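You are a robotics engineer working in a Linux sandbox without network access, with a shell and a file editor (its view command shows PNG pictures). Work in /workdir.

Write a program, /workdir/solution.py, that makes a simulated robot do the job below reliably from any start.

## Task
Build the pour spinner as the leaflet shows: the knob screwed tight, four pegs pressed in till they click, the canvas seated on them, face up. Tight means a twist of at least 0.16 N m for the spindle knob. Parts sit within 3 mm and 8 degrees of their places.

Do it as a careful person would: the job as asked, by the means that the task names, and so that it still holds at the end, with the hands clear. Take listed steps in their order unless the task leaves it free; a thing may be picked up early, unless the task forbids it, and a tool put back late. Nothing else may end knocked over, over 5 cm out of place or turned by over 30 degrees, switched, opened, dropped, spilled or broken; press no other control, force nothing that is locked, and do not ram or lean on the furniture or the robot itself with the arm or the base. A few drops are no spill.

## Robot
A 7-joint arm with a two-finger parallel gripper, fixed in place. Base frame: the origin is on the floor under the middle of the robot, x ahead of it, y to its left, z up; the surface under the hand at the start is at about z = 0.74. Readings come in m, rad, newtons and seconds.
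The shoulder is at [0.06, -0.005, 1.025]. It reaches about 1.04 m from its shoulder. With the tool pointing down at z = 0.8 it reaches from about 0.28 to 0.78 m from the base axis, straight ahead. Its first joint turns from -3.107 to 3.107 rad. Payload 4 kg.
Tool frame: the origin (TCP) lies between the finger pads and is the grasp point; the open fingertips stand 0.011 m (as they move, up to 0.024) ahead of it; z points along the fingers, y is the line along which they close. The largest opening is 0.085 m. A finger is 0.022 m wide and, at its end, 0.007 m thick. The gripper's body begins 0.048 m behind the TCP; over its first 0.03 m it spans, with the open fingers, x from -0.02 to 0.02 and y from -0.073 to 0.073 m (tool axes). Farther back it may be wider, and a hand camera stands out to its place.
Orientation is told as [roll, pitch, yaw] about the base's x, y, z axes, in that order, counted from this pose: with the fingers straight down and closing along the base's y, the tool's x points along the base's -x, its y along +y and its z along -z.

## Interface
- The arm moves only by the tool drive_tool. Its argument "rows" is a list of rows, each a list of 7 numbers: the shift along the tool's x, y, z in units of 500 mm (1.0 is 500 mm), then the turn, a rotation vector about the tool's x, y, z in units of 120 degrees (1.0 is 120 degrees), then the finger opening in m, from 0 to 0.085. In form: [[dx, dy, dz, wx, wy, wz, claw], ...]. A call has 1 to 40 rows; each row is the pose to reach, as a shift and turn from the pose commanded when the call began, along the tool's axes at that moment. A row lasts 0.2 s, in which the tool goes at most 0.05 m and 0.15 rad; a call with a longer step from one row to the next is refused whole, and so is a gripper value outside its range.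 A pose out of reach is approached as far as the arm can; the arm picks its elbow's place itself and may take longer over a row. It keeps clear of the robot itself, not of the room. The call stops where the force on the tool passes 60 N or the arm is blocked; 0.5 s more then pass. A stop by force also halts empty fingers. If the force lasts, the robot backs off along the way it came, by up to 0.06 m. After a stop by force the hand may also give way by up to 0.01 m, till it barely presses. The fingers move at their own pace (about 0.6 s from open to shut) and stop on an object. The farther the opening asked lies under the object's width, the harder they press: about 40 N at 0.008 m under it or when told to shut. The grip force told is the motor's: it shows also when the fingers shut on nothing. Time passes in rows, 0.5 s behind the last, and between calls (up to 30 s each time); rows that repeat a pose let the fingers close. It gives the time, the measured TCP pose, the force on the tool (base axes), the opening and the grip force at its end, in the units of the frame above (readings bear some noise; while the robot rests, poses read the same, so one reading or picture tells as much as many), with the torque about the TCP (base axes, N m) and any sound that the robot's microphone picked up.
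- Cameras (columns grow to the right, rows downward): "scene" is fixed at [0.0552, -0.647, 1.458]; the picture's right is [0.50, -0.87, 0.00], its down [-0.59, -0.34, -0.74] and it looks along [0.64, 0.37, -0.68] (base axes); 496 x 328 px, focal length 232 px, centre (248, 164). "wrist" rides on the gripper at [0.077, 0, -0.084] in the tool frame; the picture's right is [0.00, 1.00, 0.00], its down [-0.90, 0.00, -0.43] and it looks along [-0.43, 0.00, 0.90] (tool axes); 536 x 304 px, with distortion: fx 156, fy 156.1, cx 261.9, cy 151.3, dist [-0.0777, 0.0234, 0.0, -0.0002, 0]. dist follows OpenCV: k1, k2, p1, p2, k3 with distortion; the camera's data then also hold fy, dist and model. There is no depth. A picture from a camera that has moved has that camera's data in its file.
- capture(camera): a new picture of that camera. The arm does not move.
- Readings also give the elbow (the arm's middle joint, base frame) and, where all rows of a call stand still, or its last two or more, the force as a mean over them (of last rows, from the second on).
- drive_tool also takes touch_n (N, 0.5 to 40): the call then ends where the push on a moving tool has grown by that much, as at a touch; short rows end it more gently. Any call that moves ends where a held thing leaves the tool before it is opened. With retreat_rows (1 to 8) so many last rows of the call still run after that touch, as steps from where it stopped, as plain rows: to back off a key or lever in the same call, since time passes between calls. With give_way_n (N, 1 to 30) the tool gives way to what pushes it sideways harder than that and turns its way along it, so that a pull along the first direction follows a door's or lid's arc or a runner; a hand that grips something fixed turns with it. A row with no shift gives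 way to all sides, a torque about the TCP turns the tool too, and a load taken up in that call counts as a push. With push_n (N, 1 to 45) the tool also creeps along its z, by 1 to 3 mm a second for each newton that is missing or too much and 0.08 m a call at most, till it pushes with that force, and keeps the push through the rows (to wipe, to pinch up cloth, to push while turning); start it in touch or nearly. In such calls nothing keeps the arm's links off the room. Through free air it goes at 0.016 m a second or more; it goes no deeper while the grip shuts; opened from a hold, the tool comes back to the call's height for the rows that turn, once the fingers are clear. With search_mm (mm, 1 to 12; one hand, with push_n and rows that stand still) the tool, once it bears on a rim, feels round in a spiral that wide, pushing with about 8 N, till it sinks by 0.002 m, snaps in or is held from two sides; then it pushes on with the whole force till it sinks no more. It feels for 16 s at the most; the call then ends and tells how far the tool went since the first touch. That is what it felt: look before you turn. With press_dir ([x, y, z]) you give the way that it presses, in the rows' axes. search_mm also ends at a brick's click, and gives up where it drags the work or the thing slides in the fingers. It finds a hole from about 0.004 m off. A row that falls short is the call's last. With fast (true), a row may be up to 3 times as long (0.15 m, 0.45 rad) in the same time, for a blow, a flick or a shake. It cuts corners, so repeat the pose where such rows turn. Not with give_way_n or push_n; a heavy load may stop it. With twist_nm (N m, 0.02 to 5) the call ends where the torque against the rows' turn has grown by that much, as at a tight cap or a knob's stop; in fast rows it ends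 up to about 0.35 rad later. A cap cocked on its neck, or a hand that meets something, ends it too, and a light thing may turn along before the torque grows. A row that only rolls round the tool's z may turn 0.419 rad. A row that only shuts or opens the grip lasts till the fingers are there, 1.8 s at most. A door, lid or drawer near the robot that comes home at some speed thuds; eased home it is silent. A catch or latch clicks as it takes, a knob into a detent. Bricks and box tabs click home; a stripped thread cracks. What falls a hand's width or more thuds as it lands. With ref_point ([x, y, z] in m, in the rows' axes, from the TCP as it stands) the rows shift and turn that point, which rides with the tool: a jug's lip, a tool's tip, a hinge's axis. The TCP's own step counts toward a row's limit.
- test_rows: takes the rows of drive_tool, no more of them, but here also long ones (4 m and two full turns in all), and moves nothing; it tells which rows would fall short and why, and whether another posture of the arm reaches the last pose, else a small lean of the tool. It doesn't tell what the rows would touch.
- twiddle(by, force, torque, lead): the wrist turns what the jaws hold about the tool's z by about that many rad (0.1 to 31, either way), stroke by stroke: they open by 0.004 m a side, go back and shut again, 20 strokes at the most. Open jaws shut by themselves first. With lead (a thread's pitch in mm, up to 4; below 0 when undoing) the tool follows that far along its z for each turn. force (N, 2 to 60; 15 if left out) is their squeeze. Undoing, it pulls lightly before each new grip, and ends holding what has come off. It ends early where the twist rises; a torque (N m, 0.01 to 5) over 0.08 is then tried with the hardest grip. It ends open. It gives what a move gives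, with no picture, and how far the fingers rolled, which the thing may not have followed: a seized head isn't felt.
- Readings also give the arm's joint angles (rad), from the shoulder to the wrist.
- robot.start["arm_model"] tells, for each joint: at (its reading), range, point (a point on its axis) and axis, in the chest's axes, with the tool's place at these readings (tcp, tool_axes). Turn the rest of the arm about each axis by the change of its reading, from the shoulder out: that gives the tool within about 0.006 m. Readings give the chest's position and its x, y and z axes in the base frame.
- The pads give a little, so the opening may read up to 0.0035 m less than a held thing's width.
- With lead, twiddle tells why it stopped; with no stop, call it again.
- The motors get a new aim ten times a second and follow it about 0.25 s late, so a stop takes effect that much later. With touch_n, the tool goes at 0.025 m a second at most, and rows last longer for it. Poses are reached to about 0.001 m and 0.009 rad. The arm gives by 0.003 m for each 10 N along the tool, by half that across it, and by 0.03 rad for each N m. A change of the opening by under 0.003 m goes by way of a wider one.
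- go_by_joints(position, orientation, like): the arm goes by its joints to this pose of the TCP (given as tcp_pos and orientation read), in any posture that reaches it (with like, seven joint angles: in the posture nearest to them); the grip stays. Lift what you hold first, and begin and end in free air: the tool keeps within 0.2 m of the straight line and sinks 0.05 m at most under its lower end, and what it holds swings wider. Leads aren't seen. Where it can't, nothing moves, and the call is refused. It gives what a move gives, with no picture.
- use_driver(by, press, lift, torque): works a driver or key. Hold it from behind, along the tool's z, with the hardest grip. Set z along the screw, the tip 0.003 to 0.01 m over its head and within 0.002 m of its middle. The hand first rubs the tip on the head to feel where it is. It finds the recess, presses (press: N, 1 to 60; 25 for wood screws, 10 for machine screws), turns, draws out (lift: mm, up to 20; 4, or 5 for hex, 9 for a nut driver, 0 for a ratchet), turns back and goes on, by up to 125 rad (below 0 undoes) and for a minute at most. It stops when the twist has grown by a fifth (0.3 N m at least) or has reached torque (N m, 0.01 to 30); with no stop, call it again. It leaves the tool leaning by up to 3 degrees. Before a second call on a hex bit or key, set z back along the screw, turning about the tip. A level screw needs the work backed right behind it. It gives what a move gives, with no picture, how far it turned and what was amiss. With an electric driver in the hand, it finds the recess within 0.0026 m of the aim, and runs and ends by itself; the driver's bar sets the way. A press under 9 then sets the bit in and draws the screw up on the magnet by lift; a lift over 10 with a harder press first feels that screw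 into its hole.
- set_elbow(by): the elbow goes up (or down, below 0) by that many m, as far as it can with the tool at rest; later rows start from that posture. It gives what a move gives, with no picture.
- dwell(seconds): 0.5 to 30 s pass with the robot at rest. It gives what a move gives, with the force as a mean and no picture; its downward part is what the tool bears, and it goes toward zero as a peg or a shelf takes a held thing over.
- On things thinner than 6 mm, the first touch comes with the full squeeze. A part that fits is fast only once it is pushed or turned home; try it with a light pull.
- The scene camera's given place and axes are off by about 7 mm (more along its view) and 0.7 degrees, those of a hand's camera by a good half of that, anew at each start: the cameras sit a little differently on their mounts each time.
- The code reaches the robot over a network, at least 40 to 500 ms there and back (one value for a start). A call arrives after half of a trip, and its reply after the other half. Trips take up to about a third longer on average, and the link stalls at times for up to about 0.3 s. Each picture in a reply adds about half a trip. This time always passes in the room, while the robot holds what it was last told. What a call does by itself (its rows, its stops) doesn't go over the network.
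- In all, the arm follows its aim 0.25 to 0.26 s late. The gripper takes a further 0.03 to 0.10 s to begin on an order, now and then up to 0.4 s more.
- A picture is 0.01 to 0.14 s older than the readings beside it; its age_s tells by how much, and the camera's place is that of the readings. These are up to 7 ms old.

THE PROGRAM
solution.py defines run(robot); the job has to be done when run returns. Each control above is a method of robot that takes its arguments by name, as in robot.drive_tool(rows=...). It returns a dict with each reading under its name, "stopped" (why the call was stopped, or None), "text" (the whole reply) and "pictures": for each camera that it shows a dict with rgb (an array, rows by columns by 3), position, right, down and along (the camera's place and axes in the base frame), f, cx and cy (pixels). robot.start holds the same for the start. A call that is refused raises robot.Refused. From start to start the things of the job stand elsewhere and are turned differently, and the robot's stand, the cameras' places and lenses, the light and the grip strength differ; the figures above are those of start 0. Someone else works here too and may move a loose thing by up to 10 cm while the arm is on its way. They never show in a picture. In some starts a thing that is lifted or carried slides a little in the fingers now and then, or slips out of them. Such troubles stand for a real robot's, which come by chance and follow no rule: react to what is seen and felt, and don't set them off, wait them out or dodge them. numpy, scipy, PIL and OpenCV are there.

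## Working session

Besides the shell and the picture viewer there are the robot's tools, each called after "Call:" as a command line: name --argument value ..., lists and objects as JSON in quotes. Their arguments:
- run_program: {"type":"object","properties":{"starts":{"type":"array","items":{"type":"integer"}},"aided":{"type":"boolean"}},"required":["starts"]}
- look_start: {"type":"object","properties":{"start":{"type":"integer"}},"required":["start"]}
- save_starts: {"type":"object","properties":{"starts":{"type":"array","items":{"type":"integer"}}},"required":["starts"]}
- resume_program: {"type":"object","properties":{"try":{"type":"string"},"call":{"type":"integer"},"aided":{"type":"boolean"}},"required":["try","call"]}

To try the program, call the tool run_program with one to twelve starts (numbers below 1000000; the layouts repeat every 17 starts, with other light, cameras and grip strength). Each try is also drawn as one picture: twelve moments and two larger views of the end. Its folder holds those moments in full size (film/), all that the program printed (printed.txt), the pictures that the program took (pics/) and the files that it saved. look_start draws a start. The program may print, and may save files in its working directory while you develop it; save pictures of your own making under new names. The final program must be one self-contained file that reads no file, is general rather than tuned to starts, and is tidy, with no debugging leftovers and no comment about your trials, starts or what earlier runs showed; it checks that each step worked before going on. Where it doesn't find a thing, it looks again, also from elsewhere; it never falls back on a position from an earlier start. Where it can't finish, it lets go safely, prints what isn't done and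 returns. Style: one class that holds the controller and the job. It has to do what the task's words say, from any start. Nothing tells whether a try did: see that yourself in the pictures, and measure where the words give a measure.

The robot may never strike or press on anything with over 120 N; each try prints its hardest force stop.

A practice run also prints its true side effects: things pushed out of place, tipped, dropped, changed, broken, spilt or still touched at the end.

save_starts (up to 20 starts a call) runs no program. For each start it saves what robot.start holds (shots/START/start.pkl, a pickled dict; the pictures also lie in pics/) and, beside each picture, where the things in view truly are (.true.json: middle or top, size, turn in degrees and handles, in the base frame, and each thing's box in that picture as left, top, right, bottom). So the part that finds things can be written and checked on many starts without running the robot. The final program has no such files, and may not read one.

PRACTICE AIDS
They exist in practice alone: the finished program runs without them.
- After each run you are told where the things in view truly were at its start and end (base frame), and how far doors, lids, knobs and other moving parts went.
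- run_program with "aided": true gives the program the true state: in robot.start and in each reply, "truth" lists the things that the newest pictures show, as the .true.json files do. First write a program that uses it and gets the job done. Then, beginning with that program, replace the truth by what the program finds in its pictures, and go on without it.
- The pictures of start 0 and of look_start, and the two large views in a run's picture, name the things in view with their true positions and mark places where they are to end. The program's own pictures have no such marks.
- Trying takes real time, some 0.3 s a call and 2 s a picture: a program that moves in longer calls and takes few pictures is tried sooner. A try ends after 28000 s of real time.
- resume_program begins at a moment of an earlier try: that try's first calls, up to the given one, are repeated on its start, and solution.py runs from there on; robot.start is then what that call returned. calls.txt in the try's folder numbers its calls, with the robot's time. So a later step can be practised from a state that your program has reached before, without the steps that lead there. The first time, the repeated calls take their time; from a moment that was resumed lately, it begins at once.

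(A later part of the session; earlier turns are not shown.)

```bash
cd /workdir; dev/mk clean; cp solution.py /tmp/clean_v11.py; sed -n '1,112p' src/c_views.py; cat src/d_calib.py src/e_find.py; python -m pyflakes solution.py 2>&1 | head
```

```text
2098 solution.py

# ---------------------------------------------------------------- pictures

def make_view(picture, tool, width):
    """A picture from the hand's camera, with the tool's pose and opening at the time."""
    u, _, vt = np.linalg.svd(np.array([picture[k] for k in ("right", "down", "along")]).T)
    rgb = picture["rgb"].astype(np.float32)
    view = Record(rgb=rgb, tool=tool, width=width, known=[], told=frame(picture["position"], u @ vt),
                  focal=np.array([picture["f"], picture.get("fy", picture["f"])]),
                  centre=np.array([picture["cx"], picture["cy"]]),
                  dist=np.array(picture.get("dist", np.zeros(5)), float))
    return mounted(view, np.eye(4))


def mounted(view, mount):
    """Puts the camera where the mount's correction says, and masks the fingers."""
    view.camera = view.told @ mount
    view.eye = view.camera[:3, 3]
    rows, columns = view.rgb.shape[:2]
    view.clear = np.zeros((rows, columns), np.float32)
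    view.clear[3:int(0.87 * rows) - 1, 3:-3] = 1
    view.clear *= beside_pieces(view, [carry(view.tool, piece) for piece in hand_pieces(view.width)], 1)
    return view


def beside_pieces(view, pieces, margin):
    """A mask of the picture that is 0 on these convex pieces and on a margin of pixels round them."""
    mask = np.ones(view.clear.shape, np.uint8)
    for piece in pieces:
        pixels = np.clip(project(view, piece), -2000, 2000)
        cv2.fillConvexPoly(mask, cv2.convexHull(np.round(pixels).astype(np.int32)), 0)
    return cv2.erode(mask, np.ones((2 * margin + 1,) * 2, np.uint8))


def blanked(view, height):
    """The picture without those of its known things that rise above a height."""
    pieces = [piece for known in view.known for piece in pieces_of(*known) if piece[:, 2].max() > height]
    clear = view.clear * beside_pieces(view, pieces, 2)
    return Record(**{**vars(view), "clear": clear})


def project(view, points):
    """The pixels at which a picture shows points of the base frame."""
    local = (points - view.eye) @ view.camera[:3, :3]
    flat = np.clip(local[..., :2] / np.maximum(local[..., 2:], 1e-3), -6, 6)
    x, y = flat[..., 0], flat[..., 1]
    k1, k2, p1, p2, k3 = view.dist
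    r2 = x * x + y * y
    gain = 1 + r2 * (k1 + r2 * (k2 + r2 * k3))
    bent = np.stack([x * gain + 2 * p1 * x * y + p2 * (r2 + 2 * x * x),
                     y * gain + 2 * p2 * x * y + p1 * (r2 + 2 * y * y)], -1)
    return bent * view.focal + view.centre


def sample(image, pixels, method=cv2.INTER_LINEAR, border=cv2.BORDER_CONSTANT):
    grid = np.clip(pixels, -9, 9999).astype(np.float32)
    if grid.ndim == 2:
        return cv2.remap(image, grid[None], None, method, borderMode=border)[0]
    return cv2.remap(image, grid, None, method, borderMode=border)


def sight_lines(view, body, pose, others=()):
    """The shape's visible edge points with their pixels and edge normals in a picture."""
    points, tangents = outline(body, pose, view.eye, others)
    pixels = project(view, points)
    run = project(view, points + 0.0002 * tangents) - pixels
    keep = sample(view.clear, pixels) > 0.99 if len(points) else np.zeros(0, bool)
    share = np.minimum(np.linalg.norm(run, axis=1) / 0.0002 * body.pitch, 2.0)
    normals = unit(run)[:, ::-1] * (1, -1)
    return points[keep], pixels[keep], normals[keep], share[keep]


def edge_profiles(view, pixels, normals, reach):
    """Contrast along each normal, less the contrast across it, at quarter-pixel steps."""
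    steps = np.arange(-reach - 0.5, reach + 0.51, 0.25)
    line = pixels[:, None] + steps[:, None] * normals[:, None]
    along = 0.75 * normals[:, None, ::-1] * (1, -1)
    left, right = (sample(view.rgb, line + way * along, cv2.INTER_CUBIC, cv2.BORDER_REPLICATE)
                   for way in (-1, 1))
    middle = (left + right) / 2
    step = np.linalg.norm(middle[:, 4:] - middle[:, :-4], axis=2)
    slant = np.linalg.norm(left - right, axis=2)[:, 2:-2] / 1.5
    level = np.linalg.norm(middle, axis=2).mean(1, keepdims=True) + 40
    return steps[2:-2], step / level, slant / level


def find_edges(view, pixels, normals, reach):
    """Offset of the best edge near each pixel, and how much it is to be trusted (0 to 1)."""
    steps, step, slant = edge_profiles(view, pixels, normals, reach)
    inner = step[:, 1:-1]
    peak = (inner >= step[:, :-2]) & (inner > step[:, 2:])
    clean = np.maximum(inner - slant[:, 1:-1], 0) * peak
    best = np.argmax(np.sqrt(clean) * np.exp(-(steps[1:-1] / reach) ** 2), axis=1)
    rows = np.arange(len(pixels))
    a, b, c = step[rows, best], step[rows, best + 1], step[rows, best + 2]
    offset = steps[best + 1] + 0.125 * np.clip((a - c) / np.minimum(a - 2 * b + c, -1e-9), -1, 1)
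    strength = clean[rows, best] ** 2
    return offset, strength / (strength + 0.025 ** 2)


def fit(views, body, pose, slack, others=(), reaches=(4, 3, 2, 1.5, 1.5), about=None, axes=np.eye(3)):
    """Moves a shape onto the edges in the pictures.

    `slack` is how far it may be off: three shifts and three turns along `axes`, 0 where fixed.
    Returns its pose, the share of its outline that lies on edges, and how much outline was seen.
    """
    slack, total = np.asarray(slack, float), np.zeros(6)
    pivot = np.zeros(3) if about is None else about
    support = seen = 0.0
    for reach in reaches:
        middle, rows = carry(pose, pivot), []
        for view in views:

# ---------------------------------------------------------------- calibration

def speck_tracks(views, area, tray, search, cell=0.0015, half=7):
    """Follows the table's paint specks through the pictures: rows of speck, view, pixel."""
    grid = level_grid(area, TABLE, cell)
    off_tray = np.linalg.norm(grid - tray, axis=2) > TRAY_RADIUS + 0.02
    tints, sharpness, salience = [], [], []
    for view in views:
        flat, sharp = lay_flat(view, grid)
        light = np.log(flat + 10)
        tint = light[..., ::2] - light[..., 1:2]
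        blob = np.linalg.norm(cv2.GaussianBlur(tint, (0, 0), 1.5) - cv2.GaussianBlur(tint, (0, 0), 5), axis=2)
        tints.append(np.dstack([tint, light[..., 1] / 2]))
        sharpness.append(cv2.erode(sharp, np.ones((2 * half + 3,) * 2, np.uint8)) * off_tray * 0.002 / cell)
        salience.append(blob * (blob == cv2.dilate(blob, np.ones((11, 11), np.uint8))))
    sharpness, span = np.array(sharpness), half + search
    best = sharpness.argmax(0)
    score = np.take_along_axis(np.array(salience), best[None], 0)[0] * ((sharpness > 0.4).sum(0) >= 3)
    score[:span] = score[-span:] = score[:, :span] = score[:, -span:] = 0
    rows = []
    for speck, (i, j) in enumerate(peaks(score, 160, half, 0.06)):
        patch = tints[best[i, j]][i - half:i + half + 1, j - half:j + half + 1]
        track = []
        for k in np.flatnonzero(sharpness[:, i, j] > 0.4):
            fits = cv2.matchTemplate(tints[k][i - span:i + span + 1, j - span:j + span + 1],
                                     patch, cv2.TM_CCOEFF_NORMED)
            a, b = np.unravel_index(fits.argmax(), fits.shape)
            if fits[a, b] > 0.85 and 0 < min(a, b) and max(a, b) < 2 * search:
                fine = [(low - high) / (2 * (low - 2 * fits[a, b] + high) - 1e-9) for low, high in
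                        ((fits[a - 1, b], fits[a + 1, b]), (fits[a, b - 1], fits[a, b + 1]))]
                spot = grid[i, j] + cell * np.array([a - search + fine[0], b - search + fine[1], 0])
                track.append((speck, k, *project(views[k], spot), sharpness[k, i, j]))
        rows += track if len(track) >= 3 else []
    return np.array(rows).reshape(-1, 5)


def solve_mount(views, tracks):
    """The camera mount's correction that makes all sightings of each speck agree."""
    speck, seen_in, sharp = tracks[:, 0].astype(int), tracks[:, 1].astype(int), tracks[:, 4]
    lens = np.diag([*views[0].focal, 1.0])
    lens[:2, 2] = views[0].centre
    flat = cv2.undistortPointsIter(tracks[:, None, 2:4].copy(), lens, views[0].dist, None, None, (3, 30, 1e-9))
    rays = np.c_[flat[:, 0], np.ones(len(tracks))]
    told = np.array([view.told for view in views])[seen_in]
    slack = np.array([0.005, 0.005, 0.006, 0.01, 0.01, 0.01, 0.001])

    def mount(x):
        return frame(x[:3] * slack[:3], turn(x[3:6] * slack[3:6]))

    def misses(x):
        cameras = told @ mount(x)
        ways, eyes = np.einsum("nij,nj->ni", cameras[:, :3, :3], rays), cameras[:, :3, 3]
        hits = (eyes + ways * ((TABLE + x[6] * slack[6] - eyes[:, 2]) / ways[:, 2])[:, None])[:, :2]
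        mass = weight * sharp ** 2
        mean = np.stack([np.bincount(speck, mass * h) for h in hits.T], 1)[speck]
        return (hits - mean / np.bincount(speck, mass)[speck, None]) * sharp[:, None] / 0.0005

    x, weight = np.zeros(7), np.ones(len(tracks))
    for scale in (16, 8, 4, 2, 1.5, 1.5):
        x = least_squares(lambda x: np.r_[(misses(x) * np.sqrt(weight)[:, None]).ravel(), x], x, max_nfev=4).x
        miss = np.linalg.norm(misses(x), axis=1)
        weight = 1 / (1 + (miss / scale) ** 2) ** 2
    return mount(x)


# ---------------------------------------------------------------- finding things

def row_of(xs, ys, z):
    return np.array([[x, y, z] for x in xs for y in ys])


def lying(position, yaw):
    """A peg on its side, its middle over `position` and its nub toward `yaw`."""
    axes = turn(yaw * UP) @ turn([0, np.radians(83.7), 0])
    return frame(position + 0.007 * UP - 0.0275 * heading(yaw), axes)


def peg_profile():
    """The outline of a lying peg as seen from above."""
    half = [(0, 0.0038), (0.009, 0.0038), (0.009, 0.008), (0.036, 0.008), (0.045, 0.012),
            (0.045, 0.0048), (0.055, 0.0036)]
    path = [(z - 0.0275, r, 0.01) for z, r in half + [(z, -r) for z, r in half[::-1]] + half[:1]]
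    return shape(lines=list(pairs(path)), pitch=0.0015)


def look_of(name, level, face, tint, least, yaws=(0.0,), drawn=None, pose=upright, beside=None):
    """How a thing shows: the height of its clearest edges, spots on its top and their tint,
    the least score that counts, the turns to try, and spots beside it that are darker."""
    return Record(name=name, level=level, face=face, tint=tint, least=least, yaws=yaws,
                  drawn=drawn or SHAPES[name], pose=pose, beside=beside)


HALF_TURN = np.arange(45) * np.pi / 45
ARM_FACE = row_of((-0.06, -0.04, -0.02, 0.02, 0.04, 0.06), (-0.004, 0.004), 0.014)
PEG_AXIS = np.outer((0.014, 0.02, 0.026, 0.032, 0.038), UP)
LOOKS = {
    "bearing": look_of("bearing", 0.011, ring_of(0.0117, 0.011), "red", 0.38),
    "hub": look_of("hub", 0.014, ring_of(0.017, 0.014), "black", 0.45),
    "blue arm": look_of("blue arm", 0.014, ARM_FACE, "blue", 0.5, HALF_TURN),
    "orange arm": look_of("orange arm", 0.014, ARM_FACE, "orange", 0.5, HALF_TURN),
    "collar": look_of("collar", 0.010, ring_of(0.009, 0.010), "brass", 0.42),
    "knob": look_of("knob", 0.012, ring_of(0.009, 0.0175), "black", 0.48),
    "peg": look_of("peg", 0.045, ring_of(0.0085, 0.045), "white", 0.38),
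    "lying peg": look_of("peg", 0.010, PEG_AXIS, "white", 0.28, np.arange(30) * np.pi / 15, peg_profile(),
                         lying, np.r_[PEG_AXIS[:4] + (0, 0.013, 0), PEG_AXIS[:4] - (0, 0.013, 0)]),
    "canvas": look_of("canvas", 0.016, row_of((-0.05, 0, 0.05), (-0.05, 0, 0.05), 0.016), "white", 0.55,
                      HALF_TURN[:23]),
    "rack": look_of("rack", 0.016, row_of((-0.09, -0.05, 0, 0.05, 0.09), (-0.008, 0.008), 0.016), "wood", 0.45,
                    HALF_TURN),
}


ARM_HOLES = row_of((-PEG_RADIUS, PEG_RADIUS), (0,), 0.014), 1
HOLES = {"blue arm": ARM_HOLES, "orange arm": ARM_HOLES, "knob": (np.zeros((1, 3)), -1)}
HOLE_CONTRAST = 0.28
# How a peg rests on the tray's rim: its middle's radius and height, its nub's bearing from outward, its tilt.
LEANING = ((0.112, 0.031, 0, 0.8), (0.106, 0.028, np.pi, 1.97), (0.112, 0.030, np.pi, 2.23),
           (0.150, 0.021, 0, 2.25), (0.145, 0.023, np.pi, 0.7))


def peg_look(pose):
    return LOOKS["peg" if tilt_of(pose) < 1 else "lying peg"]


def above(value, low, high):
    return np.clip((value - low) / (high - low), 0, 1)


def tint_match(colour, tint):
    """How well colours (as multiples of the bare table's) fit a tint, from 0 to 1."""
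    r, g, b = np.moveaxis(np.log(np.maximum(colour, 0) + 0.04), -1, 0)
    vivid = np.maximum(np.maximum(r, g), b) - np.minimum(np.minimum(r, g), b)
    if tint == "red":
        return above(r - g, 0.08, 0.3) * above(g - b, 0.7, 0.35)
    if tint == "black":
        return above(g, -0.25, -0.65) * above(vivid, 0.7, 0.4)
    if tint == "blue":
        return above(b - r, 0.35, 0.7) * above(g - r, 0.1, 0.3)
    if tint == "orange":
        return above(r - g, 0.2, 0.42) * above(r - b, 0.45, 0.8)
    if tint == "brass":
        return above(g - b, 0.15, 0.45) * above(r - g, 0.65, 0.4) * above(r - g, -0.15, 0)
    if tint == "wood":
        return above(r - b, 0.15, 0.35) * above(r - g, 0.5, 0.3)
    if tint == "vivid":
        return above(vivid, 0.7, 1.1)
    return above(vivid, 0.45, 0.25) * above(g, -1.3, -0.7)


def colours_at(views, points):
    pixels = [project(view, points) for view in views]
    return np.vstack([sample(view.rgb, p)[sample(view.clear, p) > 0.99] for view, p in zip(views, pixels)])


def face_tint(views, look, pose, grey):
    """How well the thing's top has its colour in the pictures that show it."""
    colours = colours_at(views, carry(pose, look.face))
    if len(colours) < 3:
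        return 0.0
    tint = float(tint_match(colours / grey, look.tint).mean())
    if look.beside is not None:
        beside = colours_at(views, carry(pose, look.beside))
        tint *= above(np.log((colours.mean() + 9) / (beside.mean() + 9)), 0.02, 0.15) if len(beside) else 0
    return tint


def nearest_views(views, point, count):
    """The pictures that show a point from nearest."""
    showing = [view for view in views if sample(view.clear, project(view, point[None]))[0] > 0.99]
    return sorted(showing, key=lambda view: length(view.eye - point))[:count]


def mean_over(level, image, points):
    """For every place on a level, the image's mean at these points around it."""
    spots = np.round(points[:, :2] / level.cell).astype(int)
    half = np.abs(spots).max()
    padded = cv2.copyMakeBorder(image, half, half, half, half, cv2.BORDER_REPLICATE)
    return sum(padded[i:i + image.shape[0], j:j + image.shape[1]] for i, j in spots + half) / len(spots)


def likely_places(views, look, area, floor, grey, count, allowed):
    """The (score, pose) places within an area at which edges and colour suggest a thing lying on a floor."""
    level = overhead(views, area, floor + look.level)
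    tinted = tint_match(level.colour / grey, look.tint).astype(np.float32)
    light = np.log(level.colour[..., 1] + 9)
    best, best_yaw = np.zeros(tinted.shape), np.zeros(tinted.shape)
    for yaw in look.yaws:
        pose = look.pose(np.zeros(3), yaw)
        colour = mean_over(level, tinted, carry(pose, look.face))
        if look.beside is not None:
            colour *= above(mean_over(level, light, carry(pose, look.face))
                            - mean_over(level, light, carry(pose, look.beside)), 0.02, 0.15)
        score = match(level, look.drawn, look.level, yaw) * (0.15 + 0.85 * colour)
        best_yaw[score > best] = yaw
        best = np.maximum(best, score)
    best *= allowed(level.grid)
    return [(best[spot], look.pose(np.array([*level.grid[spot][:2], floor]), best_yaw[spot]))
            for spot in peaks(best, count, 8, 0.12)]


def candidates(views, look, area, floor, grey, count, allowed):
    """Things of one look that lie flat on a floor within an area, fitted and rated."""
    body, found = SHAPES[look.name], []
    for likely, start in likely_places(views, look, area, floor, grey, count, allowed):
        showing = nearest_views(views, carry(start, body.middle), 5) or views
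        result = fit(showing, body, start, (0.003, 0.003, 0, 0, 0, 0.1 * (len(look.yaws) > 1)), reaches=(2.5, 2, 1.5))
        score = np.sqrt(result.support * likely * face_tint(showing, look, result.pose, grey))
        found.append(Record(body=body, look=look, pose=result.pose, floor=floor, score=score))
    return [thing for thing in found if thing.score > look.least]


def any_tint(views, look, pose, grey):
    """How well a thing that lies anyhow has its colour, on whichever side each picture shows."""
    sides = [Record(tint=look.tint, beside=None, face=look.face * (1, 1, 0) + share * SHAPES[look.name].middle)
             for share in (0, 1, 2)]
    tints = [max(face_tint([view], side, pose, grey) for side in sides) for view in views]
    return float(np.mean(sorted(tints)[len(tints) // 3:]))


def right_way_up(views, name, pose, last):
    """The pose or its overturned twin, as the holes in one face tell; a part set on edge still faces as it did."""
    twins = sorted((pose, overturned(SHAPES[name], pose)), key=tilt_of)

    def shows_holes(twin):
        holes, facing = HOLES[name]
        contrasts = []
        for view, hole in product(views, holes):
            inside, beside = (colours_at([view], carry(twin, hole + ring_of(r, 0))) for r in (0.0015, 0.0075))
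            if facing * twin[:3, 2] @ unit(view.eye - carry(twin, hole)) > 0.4 and len(inside) and len(beside):
                contrasts.append(np.log((np.median(beside.sum(1)) + 9) / (inside.sum(1).mean() + 9)))
        return (np.mean(contrasts) - HOLE_CONTRAST if contrasts else 0.0) + 0.5 * twin[:2, 2] @ last[:2, 2]

    return max(twins, key=shows_holes) if name in HOLES else twins[0]


def best_fits(views, body, starts, others, reaches, flat=False):
    """The fits from several starts, the best first; a flat one keeps its height and stays level."""
    spin = 0.0045 / body.size
    slack = (0.003, 0.003, 0, 0, 0, spin) if flat else (0.003, 0.003, 0.006, spin, spin, spin)
    return sorted((fit(views, body, pose, slack, others, reaches, body.middle) for pose in starts),
                  key=lambda result: -result.support)


def tumbled(views, look, start, floor, grey, others, last):
    """A thing near a start that may lie flat on the floor, tilted, on its edge or upside down, fitted and rated."""
    body = SHAPES[look.name]
    middle, yaw = carry(start, body.middle), bearing_of(start[:3, 0])
    views = nearest_views(views, middle, 4) or views
    tilted = [turned(start, tilt * heading(yaw + k * np.pi / 4), middle)
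              for tilt in (0.2, 0.45, 0.9, np.pi / 2) for k in range(8)]
    rough = best_fits(views, body, [start] + tilted, others, (5, 3, 2))
    free = best_fits(views, body, [result.pose for result in rough[:4]], others, (3, 2, 1.5, 1.5))[0]
    level = upright([*carry(free.pose, body.middle)[:2], floor], bearing_of(free.pose[:3, 0]))
    flat = best_fits(views, body, [level, overturned(body, level)], others, (4, 3, 2, 1.5, 1.5), flat=True)[0]
    best = flat if flat.support > free.support - 0.06 else free
    pose = right_way_up(views, look.name, best.pose, last)
    score = 0.6 * np.sqrt(best.support * any_tint(views, look, pose, grey) * above(best.seen, 0, 120))
    lowest = np.vstack(pieces_of(body, pose))[:, 2].min()
    return Record(body=body, look=look, pose=pose, floor=max(TABLE, lowest), score=score)


def leaning_pegs(views, tray, grey, others):
    """The pegs that may lean on the tray's rim, from inside or outside and with either end, fitted and rated."""
    body, rough, found = SHAPES["peg"], [], []
    on_rim = [upright((radius, 0, height), way + skew) @ frame(axes=turn([0, tilt, 0])) @ frame(-body.middle)
              for (radius, height, way, tilt), skew in product(LEANING, (0, -0.5, 0.5))]
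    for sector in (upright(tray, bearing) for bearing in np.radians(range(0, 360, 3))):
        near = nearest_views(views, carry(sector, (TRAY_RADIUS, 0, TRAY_RIM)), 3)
        fits = best_fits(near, body, [sector @ pose for pose in on_rim], (), (3, 2))
        rough += [(result, near) for result in fits if result.seen > 100]
    for result, near in sorted(rough, key=lambda entry: -entry[0].support)[:12]:
        result = best_fits(near, body, [result.pose], others, (3, 2, 2, 1.5, 1.5))[0]
        score = result.support * np.sqrt(face_tint(near, LOOKS["lying peg"], result.pose, grey))
        found.append(Record(body=body, look=peg_look(result.pose), pose=result.pose, floor=TABLE + TRAY_FLOOR,
                            score=score))
    return [peg for peg in found if peg.score > 0.48]


def find_tray(views, area):
    """The pose of the spinner's base, found by its rim; None if it is not to be seen."""
    level = overhead(views, area, TABLE + TRAY_RIM, 0.005)
    for spot in peaks(match(level, SHAPES["tray"], TRAY_RIM), 1, 1, 0.55):
        start = upright([*level.grid[spot][:2], TABLE])
        return fit(views, SHAPES["tray"], start, (0.01, 0.01, 0, 0, 0, 0)).pose
    return None


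def find_leaflet(views, tray):
    """The leaflet that leans behind the tray, found by its long lower edge."""
    x, y = tray[:2]
    level = overhead(views, (x + TRAY_RADIUS, x + 0.34, y - 0.45, y + 0.45), TABLE + 0.004, 0.003)
    foot = shape(lines=[((0, -0.21, 0), (0, 0.21, 0))], pitch=0.003)
    found = []
    for yaw in np.arange(-0.2, 0.21, 0.0125):
        score = match(level, foot, 0, yaw)
        found += [(score[spot], yaw, level.grid[spot]) for spot in peaks(score, 1, 1, 0.25)]
    fits = []
    for _, yaw, middle in sorted(found, key=lambda entry: -entry[0])[:2]:
        for aside in np.arange(-0.03, 0.031, 0.01):
            start = upright(middle, yaw) @ frame((0, aside, 0), turn([0, LEAFLET_LEAN - np.pi / 2, 0]))
            fits.append(fit(nearest_views(views, middle, 4) or views, SHAPES["leaflet"],
                            start @ frame((0.1565, 0, -0.004)), (0.01, 0.01, 0, 0, 0, 0.03), reaches=(4, 3, 2)))
    return max(fits, key=lambda result: result.support).pose if fits else None


def find_bottles(views, area, grey):
    """The paint bottles: vivid patches wider than any part, each standing at its patch's near end."""
    level = overhead(views, area, TABLE + 0.01, 0.004)
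    vivid = ((tint_match(level.colour / grey, "vivid") > 0.5) & (level.cover > 0.1)).astype(np.uint8)
    wide = cv2.erode(vivid, cv2.getStructuringElement(cv2.MORPH_ELLIPSE, (9, 9)), borderValue=0)
    count, labels = cv2.connectedComponents(wide)
    feet = [min(level.grid[labels == label], key=lambda p: length(p[:2])) for label in range(1, count)]
    return [upright([*foot[:2] + 0.01 * unit(foot[:2]), TABLE]) for foot in feet]
python3.13: No module named pyflakes
```

Call:
run_program --starts '[272,273,274,275,276,277,278,279,280,281,282,283]'

```text
start 272: the program ran to its end; ended at 1005 s after 409 calls; force stops 0; side effects: none; picture: runs/048_start272/film.png
truly, at the start (base frame, m): ball bearing middle [0.501, 0.108, 0.745], turned -154.0 degrees; hub disc middle [0.684, -0.111, 0.747], turned -69.0 degrees; brass collar middle [0.331, -0.234, 0.745], turned 91.0 degrees; blue spinner arm middle [0.771, 0.033, 0.747], turned -102.0 degrees; orange spinner arm middle [0.519, -0.041, 0.747], turned 103.0 degrees; square canvas middle [0.72, -0.623, 0.788], turned -89.0 degrees; canvas peg middle [0.486, -0.575, 0.767], turned -162.0 degrees; canvas peg middle [0.371, -0.54, 0.75], turned 111.0 degrees; canvas peg middle [0.388, -0.355, 0.767], turned 135.0 degrees; canvas peg middle [0.451, -0.349, 0.767], turned -141.0 degrees; spindle knob middle [0.654, 0.019, 0.749], turned 99.0 degrees; spinner base middle [0.621, -0.32, 0.785], turned -90.0 degrees; peg rack middle [0.475, -0.498, 0.748], turned -91.0 degrees; pour spinner leaflet middle [0.874, -0.291, 0.873], turned -91.0 degrees
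truly, at the end (base frame, m): blue spinner arm middle [0.621, -0.32, 0.802], turned 132.0 degrees; orange spinner arm middle [0.621, -0.32, 0.802], turned -140.0 degrees; square canvas middle [0.622, -0.321, 0.854], turned -5.0 degrees; spinner base middle [0.621, -0.32, 0.785], turned -90.0 degrees; pour spinner leaflet middle [0.874, -0.291, 0.873], turned -91.0 degrees; peg rack middle [0.475, -0.498, 0.748], turned -91.0 degrees; canvas rest middle [0.72, -0.623, 0.76], turned -89.0 degrees
the peg 4 slipped out of the fingers; trying again
the peg 4 slipped out of the fingers; trying again
The pour spinner is built.

start 273: the program ran to its end; ended at 719 s after 340 calls; force stops 0; side effects: none; picture: runs/048_start273/film.png
truly, at the start (base frame, m): ball bearing middle [0.474, -0.147, 0.745], turned -57.0 degrees; hub disc middle [0.348, -0.086, 0.747], turned 93.0 degrees; brass collar middle [0.657, -0.133, 0.745], turned -20.0 degrees; blue spinner arm middle [0.611, -0.191, 0.747], turned -1.0 degrees; orange spinner arm middle [0.641, -0.011, 0.747], turned 80.0 degrees; square canvas middle [0.672, -0.743, 0.788], turned -97.0 degrees; canvas peg middle [0.393, -0.524, 0.767], turned 2.0 degrees; canvas peg middle [0.696, -0.623, 0.767], turned -118.0 degrees; canvas peg middle [0.338, -0.574, 0.767], turned -3.0 degrees; canvas peg middle [0.362, -0.431, 0.767], turned -117.0 degrees; spindle knob middle [0.717, -0.037, 0.749], turned 9.0 degrees; spinner base middle [0.621, -0.37, 0.785], turned -90.0 degrees; pour spinner leaflet middle [0.869, -0.402, 0.873], turned -90.0 degrees
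truly, at the end (base frame, m): blue spinner arm middle [0.621, -0.37, 0.802], turned -93.0 degrees; orange spinner arm middle [0.621, -0.37, 0.802], turned -3.0 degrees; square canvas middle [0.622, -0.37, 0.854], turned -137.0 degrees; spinner base middle [0.621, -0.37, 0.785], turned -90.0 degrees; pour spinner leaflet middle [0.869, -0.402, 0.873], turned -90.0 degrees; peg rack middle [0.606, -0.56, 0.748], turned -90.0 degrees
the peg 3 slipped out of the fingers; trying again
The pour spinner is built.

start 274: the program ran to its end; ended at 732 s after 311 calls; force stops 0; side effects: none; picture: runs/048_start274/film.png
truly, at the start (base frame, m): ball bearing middle [0.65, -0.036, 0.745], turned -69.0 degrees; hub disc middle [0.49, -0.119, 0.747], turned 169.0 degrees; brass collar middle [0.774, -0.036, 0.745], turned -5.0 degrees; blue spinner arm middle [0.626, -0.121, 0.747], turned 24.0 degrees; orange spinner arm middle [0.709, 0.178, 0.747], turned -119.0 degrees; square canvas middle [0.596, -0.685, 0.788], turned -103.0 degrees; canvas peg middle [0.715, -0.558, 0.767], turned -69.0 degrees; canvas peg middle [0.438, -0.473, 0.767], turned 22.0 degrees; canvas peg middle [0.431, -0.289, 0.767], turned -28.0 degrees; canvas peg middle [0.479, -0.553, 0.767], turned -116.0 degrees; spindle knob middle [0.5, -0.032, 0.749], turned 26.0 degrees
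truly, at the end (base frame, m): blue spinner arm middle [0.671, -0.32, 0.802], turned -99.0 degrees; orange spinner arm middle [0.671, -0.32, 0.802], turned 170.0 degrees; square canvas middle [0.671, -0.321, 0.853], turned -54.0 degrees; spinner base middle [0.671, -0.32, 0.785], turned -90.0 degrees; peg rack middle [0.656, -0.51, 0.748], turned -90.0 degrees; pour spinner leaflet middle [0.936, -0.333, 0.873], turned -90.0 degrees
the orange arm slipped out of the fingers; trying again
The pour spinner is built.

start 275: the program ran to its end; ended at 589 s after 268 calls; force stops 0; side effects: none; picture: runs/048_start275/film.png
truly, at the start (base frame, m): ball bearing middle [0.738, 0.09, 0.745], turned -31.0 degrees; hub disc middle [0.659, 0.054, 0.747], turned -111.0 degrees; brass collar middle [0.497, -0.188, 0.745], turned 148.0 degrees; blue spinner arm middle [0.511, -0.061, 0.747], turned -47.0 degrees; orange spinner arm middle [0.68, -0.151, 0.747], turned -150.0 degrees; square canvas middle [0.694, -0.736, 0.788], turned -88.0 degrees; canvas peg middle [0.443, -0.493, 0.767], turned -70.0 degrees; canvas peg middle [0.433, -0.444, 0.767], turned 71.0 degrees; canvas peg middle [0.42, -0.569, 0.767], turned 69.0 degrees; canvas peg middle [0.721, -0.62, 0.767], turned 159.0 degrees; spindle knob middle [0.662, -0.054, 0.749], turned -112.0 degrees; spinner base middle [0.621, -0.37, 0.785], turned -90.0 degrees
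truly, at the end (base frame, m): blue spinner arm middle [0.621, -0.37, 0.802], turned -89.0 degrees; orange spinner arm middle [0.621, -0.37, 0.802], turned -179.0 degrees; square canvas middle [0.62, -0.37, 0.854], turned -134.0 degrees; spinner base middle [0.621, -0.37, 0.785], turned -90.0 degrees; peg rack middle [0.606, -0.56, 0.748], turned -90.0 degrees; pour spinner leaflet middle [0.893, -0.33, 0.873], turned -91.0 degrees
The pour spinner is built.

start 276: the program ran to its end; ended at 645 s after 283 calls; force stops 0; side effects: none; picture: runs/048_start276/film.png
truly, at the start (base frame, m): ball bearing middle [0.84, 0.095, 0.745], turned -86.0 degrees; hub disc middle [0.653, -0.128, 0.747], turned -88.0 degrees; brass collar middle [0.575, 0.015, 0.745], turned -152.0 degrees; blue spinner arm middle [0.612, -0.048, 0.747], turned 169.0 degrees; orange spinner arm middle [0.426, -0.119, 0.747], turned 63.0 degrees; square canvas middle [0.636, -0.603, 0.788], turned -94.0 degrees; canvas peg middle [0.421, -0.517, 0.767], turned 179.0 degrees; canvas peg middle [0.398, -0.288, 0.767], turned -52.0 degrees; canvas peg middle [0.365, -0.414, 0.767], turned -97.0 degrees; canvas peg middle [0.598, -0.483, 0.767], turned -55.0 degrees; spindle knob middle [0.744, 0.07, 0.749], turned 11.0 degrees; spinner base middle [0.621, -0.32, 0.785], turned -90.0 degrees; pour spinner leaflet middle [0.873, -0.26, 0.873], turned -87.0 degrees; peg rack middle [0.606, -0.51, 0.748], turned -90.0 degrees
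truly, at the end (base frame, m): blue spinner arm middle [0.621, -0.32, 0.802], turned 80.0 degrees; orange spinner arm middle [0.621, -0.32, 0.802], turned -12.0 degrees; square canvas middle [0.622, -0.321, 0.854], turned -145.0 degrees; spinner base middle [0.621, -0.32, 0.785], turned -90.0 degrees; pour spinner leaflet middle [0.873, -0.26, 0.873], turned -87.0 degrees; peg rack middle [0.606, -0.51, 0.748], turned -90.0 degrees; canvas rest middle [0.636, -0.603, 0.76], turned -94.0 degrees
The pour spinner is built.

start 277: the program ran to its end; ended at 758 s after 318 calls; force stops 0; side effects: none; picture: runs/048_start277/film.png
truly, at the start (base frame, m): ball bearing middle [0.593, 0.428, 0.745], turned 144.0 degrees; hub disc middle [0.685, 0.263, 0.747], turned -155.0 degrees; brass collar middle [0.367, 0.07, 0.745], turned 21.0 degrees; blue spinner arm middle [0.62, 0.119, 0.747], turned -7.0 degrees; orange spinner arm middle [0.5, 0.288, 0.747], turned 14.0 degrees; square canvas middle [0.743, -0.432, 0.788], turned -76.0 degrees; canvas peg middle [0.649, -0.251, 0.75], turned 151.0 degrees; canvas peg middle [0.55, -0.372, 0.767], turned -34.0 degrees; canvas peg middle [0.761, -0.242, 0.767], turned -59.0 degrees; canvas peg middle [0.425, -0.102, 0.767], turned -39.0 degrees; spindle knob middle [0.425, 0.128, 0.749], turned -161.0 degrees; spinner base middle [0.621, -0.07, 0.785], turned -90.0 degrees; pour spinner leaflet middle [0.895, -0.06, 0.873], turned -91.0 degrees; peg rack middle [0.6, -0.3, 0.748], turned -86.0 degrees
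truly, at the end (base frame, m): blue spinner arm middle [0.621, -0.07, 0.802], turned -91.0 degrees; orange spinner arm middle [0.621, -0.07, 0.802], turned -3.0 degrees; square canvas middle [0.621, -0.07, 0.853], turned -137.0 degrees; spinner base middle [0.621, -0.07, 0.785], turned -90.0 degrees; pour spinner leaflet middle [0.895, -0.06, 0.873], turned -91.0 degrees; peg rack middle [0.6, -0.3, 0.748], turned -86.0 degrees
The pour spinner is built.

start 278: the program ran to its end; ended at 1038 s after 491 calls; force stops 0; side effects: none; picture: runs/048_start278/film.png
truly, at the start (base frame, m): ball bearing middle [0.768, -0.074, 0.745], turned -6.0 degrees; hub disc middle [0.769, 0.061, 0.747], turned -68.0 degrees; brass collar middle [0.76, -0.15, 0.745], turned 5.0 degrees; blue spinner arm middle [0.653, -0.069, 0.747], turned 70.0 degrees; orange spinner arm middle [0.41, -0.253, 0.747], turned 142.0 degrees; square canvas middle [0.61, -0.654, 0.788], turned -89.0 degrees; canvas peg middle [0.571, -0.493, 0.767], turned -89.0 degrees; canvas peg middle [0.49, -0.402, 0.767], turned -164.0 degrees; canvas peg middle [0.465, -0.504, 0.767], turned 69.0 degrees; canvas peg middle [0.674, -0.482, 0.75], turned 26.0 degrees; spindle knob middle [0.566, -0.003, 0.749], turned 25.0 degrees
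truly, at the end (base frame, m): blue spinner arm middle [0.671, -0.321, 0.802], turned -70.0 degrees; orange spinner arm middle [0.671, -0.32, 0.802], turned -160.0 degrees; square canvas middle [0.671, -0.321, 0.854], turned -117.0 degrees; spinner base middle [0.671, -0.32, 0.785], turned -90.0 degrees; pour spinner leaflet middle [0.938, -0.413, 0.873], turned -89.0 degrees; peg rack middle [0.708, -0.547, 0.748], turned -113.0 degrees
the orange arm slipped out of the fingers; trying again
the peg 4 slipped out of the fingers; trying again
The pour spinner is built.

start 279: the program ran to its end; ended at 642 s after 256 calls; force stops 0; side effects: none; picture: runs/048_start279/film.png
truly, at the start (base frame, m): ball bearing middle [0.891, 0.057, 0.745], turned -1.0 degrees; hub disc middle [0.443, 0.219, 0.747], turned -23.0 degrees; brass collar middle [0.539, 0.002, 0.745], turned 11.0 degrees; blue spinner arm middle [0.344, 0.122, 0.747], turned -107.0 degrees; orange spinner arm middle [0.552, 0.092, 0.747], turned -27.0 degrees; square canvas middle [0.639, -0.496, 0.788], turned -74.0 degrees; canvas peg middle [0.42, -0.295, 0.767], turned 78.0 degrees; canvas peg middle [0.438, -0.196, 0.767], turned -10.0 degrees; canvas peg middle [0.428, -0.241, 0.767], turned 1.0 degrees; canvas peg middle [0.377, -0.249, 0.767], turned 109.0 degrees; spindle knob middle [0.63, 0.292, 0.749], turned 32.0 degrees; peg rack middle [0.606, -0.36, 0.748], turned -90.0 degrees; spinner base middle [0.621, -0.17, 0.785], turned -90.0 degrees; canvas rest middle [0.639, -0.496, 0.76], turned -74.0 degrees; pour spinner leaflet middle [0.87, -0.276, 0.873], turned -91.0 degrees
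truly, at the end (base frame, m): blue spinner arm middle [0.621, -0.17, 0.802], turned 85.0 degrees; orange spinner arm middle [0.621, -0.17, 0.802], turned -6.0 degrees; square canvas middle [0.621, -0.171, 0.853], turned -140.0 degrees; spinner base middle [0.621, -0.17, 0.785], turned -90.0 degrees; peg rack middle [0.606, -0.36, 0.748], turned -90.0 degrees; pour spinner leaflet middle [0.87, -0.276, 0.873], turned -91.0 degrees; canvas rest middle [0.639, -0.496, 0.76], turned -74.0 degrees
The pour spinner is built.

start 280: the program ran to its end; ended at 572 s after 254 calls; force stops 0; side effects: none; picture: runs/048_start280/film.png
truly, at the start (base frame, m): ball bearing middle [0.427, -0.212, 0.745], turned 37.0 degrees; hub disc middle [0.712, 0.097, 0.747], turned 175.0 degrees; brass collar middle [0.629, 0.062, 0.745], turned -35.0 degrees; blue spinner arm middle [0.498, 0.085, 0.747], turned -23.0 degrees; orange spinner arm middle [0.463, -0.056, 0.747], turned -38.0 degrees; square canvas middle [0.636, -0.703, 0.788], turned -86.0 degrees; canvas peg middle [0.449, -0.486, 0.767], turned -115.0 degrees; canvas peg middle [0.546, -0.582, 0.767], turned 103.0 degrees; canvas peg middle [0.369, -0.288, 0.767], turned -104.0 degrees; canvas peg middle [0.746, -0.498, 0.767], turned -133.0 degrees; spindle knob middle [0.712, -0.002, 0.749], turned -10.0 degrees; spinner base middle [0.621, -0.32, 0.785], turned -90.0 degrees
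truly, at the end (base frame, m): blue spinner arm middle [0.621, -0.32, 0.802], turned -88.0 degrees; orange spinner arm middle [0.621, -0.32, 0.802], turned 2.0 degrees; square canvas middle [0.621, -0.32, 0.854], turned -133.0 degrees; spinner base middle [0.621, -0.32, 0.785], turned -90.0 degrees; pour spinner leaflet middle [0.881, -0.257, 0.873], turned -90.0 degrees; peg rack middle [0.606, -0.51, 0.748], turned -90.0 degrees
The pour spinner is built.

start 281: the program ran to its end; ended at 685 s after 260 calls; force stops 0; side effects: none; picture: runs/048_start281/film.png
truly, at the start (base frame, m): ball bearing middle [0.394, -0.194, 0.745], turned -40.0 degrees; hub disc middle [0.571, 0.075, 0.747], turned -136.0 degrees; brass collar middle [0.704, -0.04, 0.745], turned 85.0 degrees; blue spinner arm middle [0.587, -0.095, 0.747], turned -3.0 degrees; orange spinner arm middle [0.385, 0.007, 0.747], turned 81.0 degrees; square canvas middle [0.598, -0.578, 0.788], turned -79.0 degrees; canvas peg middle [0.408, -0.544, 0.767], turned -18.0 degrees; canvas peg middle [0.448, -0.193, 0.767], turned 86.0 degrees; canvas peg middle [0.353, -0.39, 0.767], turned 64.0 degrees; canvas peg middle [0.729, -0.528, 0.767], turned -147.0 degrees; spindle knob middle [0.593, -0.003, 0.749], turned 165.0 degrees; spinner base middle [0.621, -0.27, 0.785], turned -90.0 degrees
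truly, at the end (base frame, m): blue spinner arm middle [0.621, -0.27, 0.802], turned -92.0 degrees; orange spinner arm middle [0.621, -0.27, 0.802], turned -2.0 degrees; square canvas middle [0.621, -0.271, 0.854], turned -137.0 degrees; spinner base middle [0.621, -0.27, 0.785], turned -90.0 degrees; peg rack middle [0.606, -0.46, 0.748], turned -90.0 degrees; pour spinner leaflet middle [0.892, -0.332, 0.873], turned -91.0 degrees; canvas rest middle [0.598, -0.578, 0.76], turned -79.0 degrees
The pour spinner is built.

start 282: the program ran to its end; ended at 606 s after 260 calls; force stops 0; side effects: none; picture: runs/048_start282/film.png
truly, at the start (base frame, m): ball bearing middle [0.475, 0.1, 0.745], turned 141.0 degrees; hub disc middle [0.583, 0.269, 0.747], turned -112.0 degrees; brass collar middle [0.44, 0.292, 0.745], turned 116.0 degrees; blue spinner arm middle [0.652, 0.144, 0.747], turned -8.0 degrees; orange spinner arm middle [0.728, 0.219, 0.747], turned -167.0 degrees; square canvas middle [0.564, -0.44, 0.788], turned -72.0 degrees; canvas peg middle [0.747, -0.264, 0.767], turned -42.0 degrees; canvas peg middle [0.694, -0.319, 0.767], turned 169.0 degrees; canvas peg middle [0.454, -0.199, 0.767], turned 131.0 degrees; spindle knob middle [0.47, 0.186, 0.749], turned 72.0 degrees; spinner base middle [0.621, -0.07, 0.785], turned -90.0 degrees; peg rack middle [0.606, -0.26, 0.748], turned -90.0 degrees; pour spinner leaflet middle [0.882, -0.063, 0.873], turned -89.0 degrees; canvas rest middle [0.564, -0.44, 0.76], turned -72.0 degrees
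truly, at the end (base frame, m): blue spinner arm middle [0.621, -0.07, 0.802], turned -88.0 degrees; orange spinner arm middle [0.621, -0.07, 0.802], turned -178.0 degrees; square canvas middle [0.621, -0.07, 0.854], turned -132.0 degrees; spinner base middle [0.621, -0.07, 0.785], turned -90.0 degrees; peg rack middle [0.606, -0.26, 0.748], turned -90.0 degrees; pour spinner leaflet middle [0.882, -0.063, 0.873], turned -89.0 degrees
the orange arm slipped out of the fingers; trying again
the orange arm slipped out of the fingers; trying again
The pour spinner is built.

start 283: the program ran to its end; ended at 779 s after 299 calls; force stops 0; side effects: none; picture: runs/048_start283/film.png
truly, at the start (base frame, m): ball bearing middle [0.492, -0.127, 0.745], turned -37.0 degrees; hub disc middle [0.616, -0.041, 0.747], turned -166.0 degrees; brass collar middle [0.487, -0.012, 0.745], turned 155.0 degrees; blue spinner arm middle [0.653, -0.176, 0.747], turned 25.0 degrees; orange spinner arm middle [0.533, 0.074, 0.747], turned 149.0 degrees; square canvas middle [0.601, -0.71, 0.788], turned -119.0 degrees; canvas peg middle [0.339, -0.487, 0.767], turned -76.0 degrees; canvas peg middle [0.405, -0.452, 0.767], turned -2.0 degrees; canvas peg middle [0.418, -0.306, 0.767], turned -122.0 degrees; canvas peg middle [0.738, -0.603, 0.767], turned -153.0 degrees; spindle knob middle [0.381, -0.249, 0.749], turned 63.0 degrees; blue squeeze bottle middle [0.906, -0.01, 0.819], turned -90.0 degrees; yellow squeeze bottle middle [0.926, 0.07, 0.819], turned -90.0 degrees
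truly, at the end (base frame, m): blue spinner arm middle [0.621, -0.37, 0.802], turned -88.0 degrees; orange spinner arm middle [0.621, -0.37, 0.802], turned -180.0 degrees; square canvas middle [0.621, -0.369, 0.854], turned -135.0 degrees; spinner base middle [0.621, -0.37, 0.785], turned -90.0 degrees; peg rack middle [0.606, -0.56, 0.748], turned -90.0 degrees; pour spinner leaflet middle [0.89, -0.37, 0.873], turned -90.0 degrees
The pour spinner is built.
```

View /workdir/runs/048_start272/film.png

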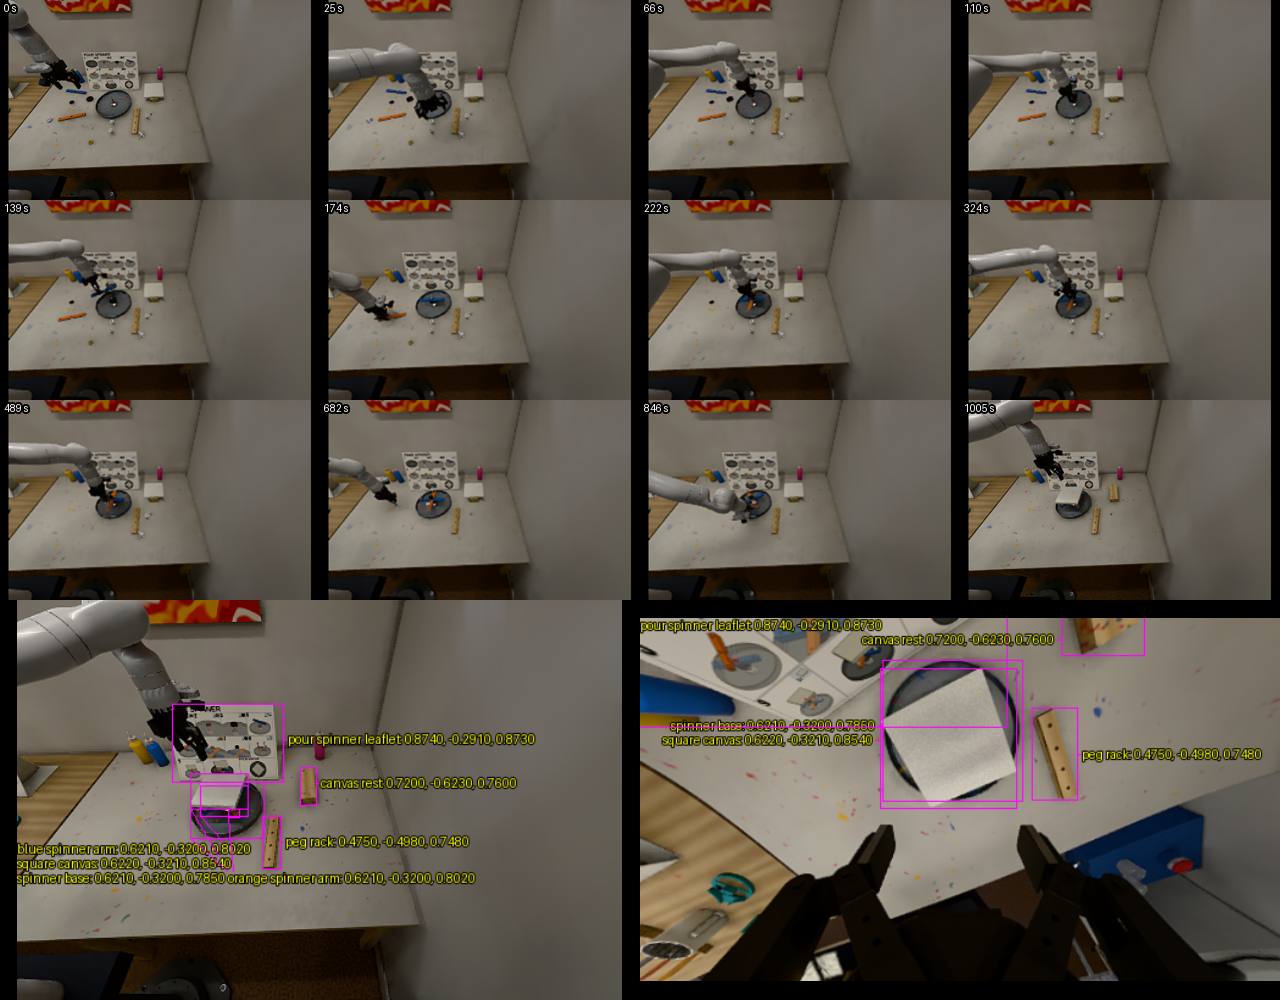

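View /workdir/runs/048_start278/film.png

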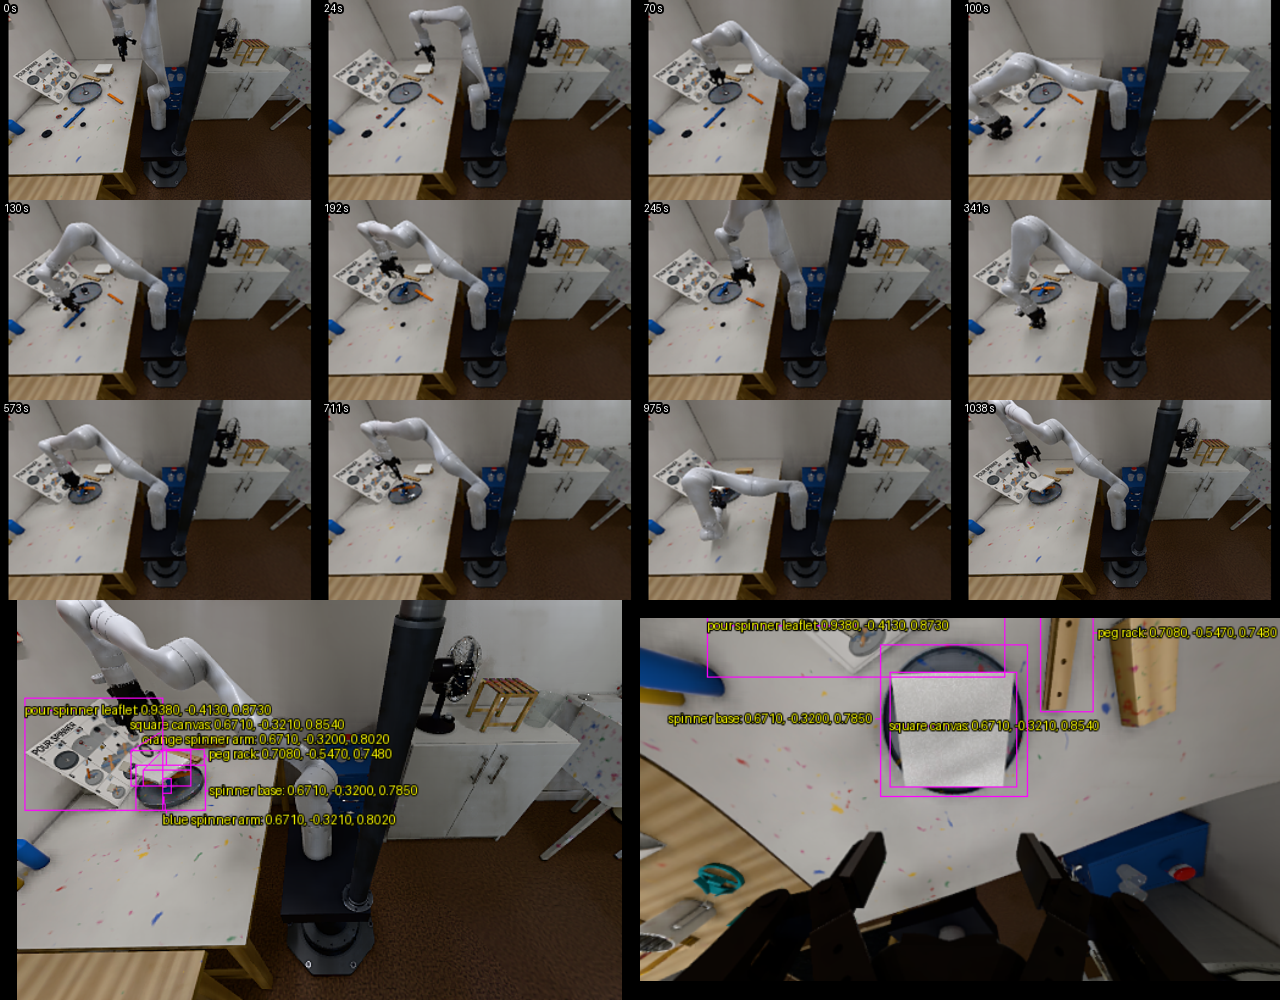

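```bash
cd /workdir; ls runs/048_start272 runs/048_start272/pics | head -30; tail -5 runs/048_start272/calls.txt; grep -i "twiddle\|click\|snap" runs/048_start272/calls.txt | head; ls start0/pics
```

```text
runs/048_start272:
calls.txt
film
film.png
pics
printed.txt
solution.py

runs/048_start272/pics:
000_scene.json
000_scene.png
000_wrist.json
000_wrist.png
002_wrist.json
002_wrist.png
005_wrist.json
005_wrist.png
007_wrist.json
007_wrist.png
010_wrist.json
010_wrist.png
012_wrist.json
012_wrist.png
015_wrist.json
015_wrist.png
017_wrist.json
017_wrist.png
020_wrist.json
020_wrist.png
022_wrist.json
405 997.8 s drive_tool
406 999.6 s drive_tool
407 1002.0 s drive_tool
408 1002.3 s capture
409 1004.5 s drive_tool
139 324.4 s twiddle
140 384.3 s twiddle
141 438.1 s twiddle
000_scene.json
000_scene.png
000_wrist.json
000_wrist.png
```

View /workdir/start0/pics/000_scene.png

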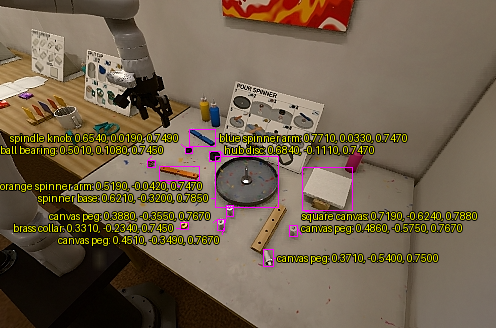

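```bash
cd /workdir; for d in runs/0{2,3,4}*_start*; do if ! grep -q "^DROP" $d/solution.py 2>/dev/null; then cat $d/printed.txt 2>/dev/null; fi; done | grep -v "^ \|^Trace" | sed 's/peg [0-9]/peg/' | cut -c1-80| sort | uniq -c | sort -rn | head -30
```

```text
     92 The pour spinner is built.
     39 Not fitted: bearing, hub, blue arm, orange arm, collar, knob, peg, peg 2, peg 3,
     22 the peg slipped out of the fingers; trying again
     12 the canvas is not down in the middle of the pegs; trying again
      8 the bearing slipped out of the fingers; trying again
      7 the peg could not be taken up; trying again
      7 the orange arm slipped out of the fingers; trying again
      5 there is no room to take the peg; trying again
      4 the blue arm slipped out of the fingers; trying again
      4 the arms are not to be seen on the spindle; trying again
      4 first grip 0.024 0.04 32.0
      4 Stopped: the peg could not be taken up
      4 Not fitted: peg, canvas
      3 the peg is nowhere to be seen; trying again
      3 the hub slipped out of the fingers; trying again
      3 the collar slipped out of the fingers; trying again
      3 the arm could not get to its next place; trying again
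      3 first grip 0.024 0.04 40.00000000000001
      3 Not fitted: canvas
      2 Stopped: there is no room to take the peg
      2 Stopped: the canvas is not down in the middle of the pegs
      2 Stopped: the arm could not get to its next place
      1 time_s: 434.6
      1 the peg did not go into its hole; trying again
      1 the hub did not go onto the spindle; trying again
      1 the canvas is not to be seen on the pegs; trying again
      1 the blue arm is not down on the spindle; trying again
      1 the bearing is nowhere to be seen; trying again
      1 tcp_pos: [0.5989, -0.4138, 0.8526]
      1 start 433.2 [0.5992, -0.4136, 0.8522] [1.026, -0.012, -1.269] [-1.562, 1.4, -1.2
```

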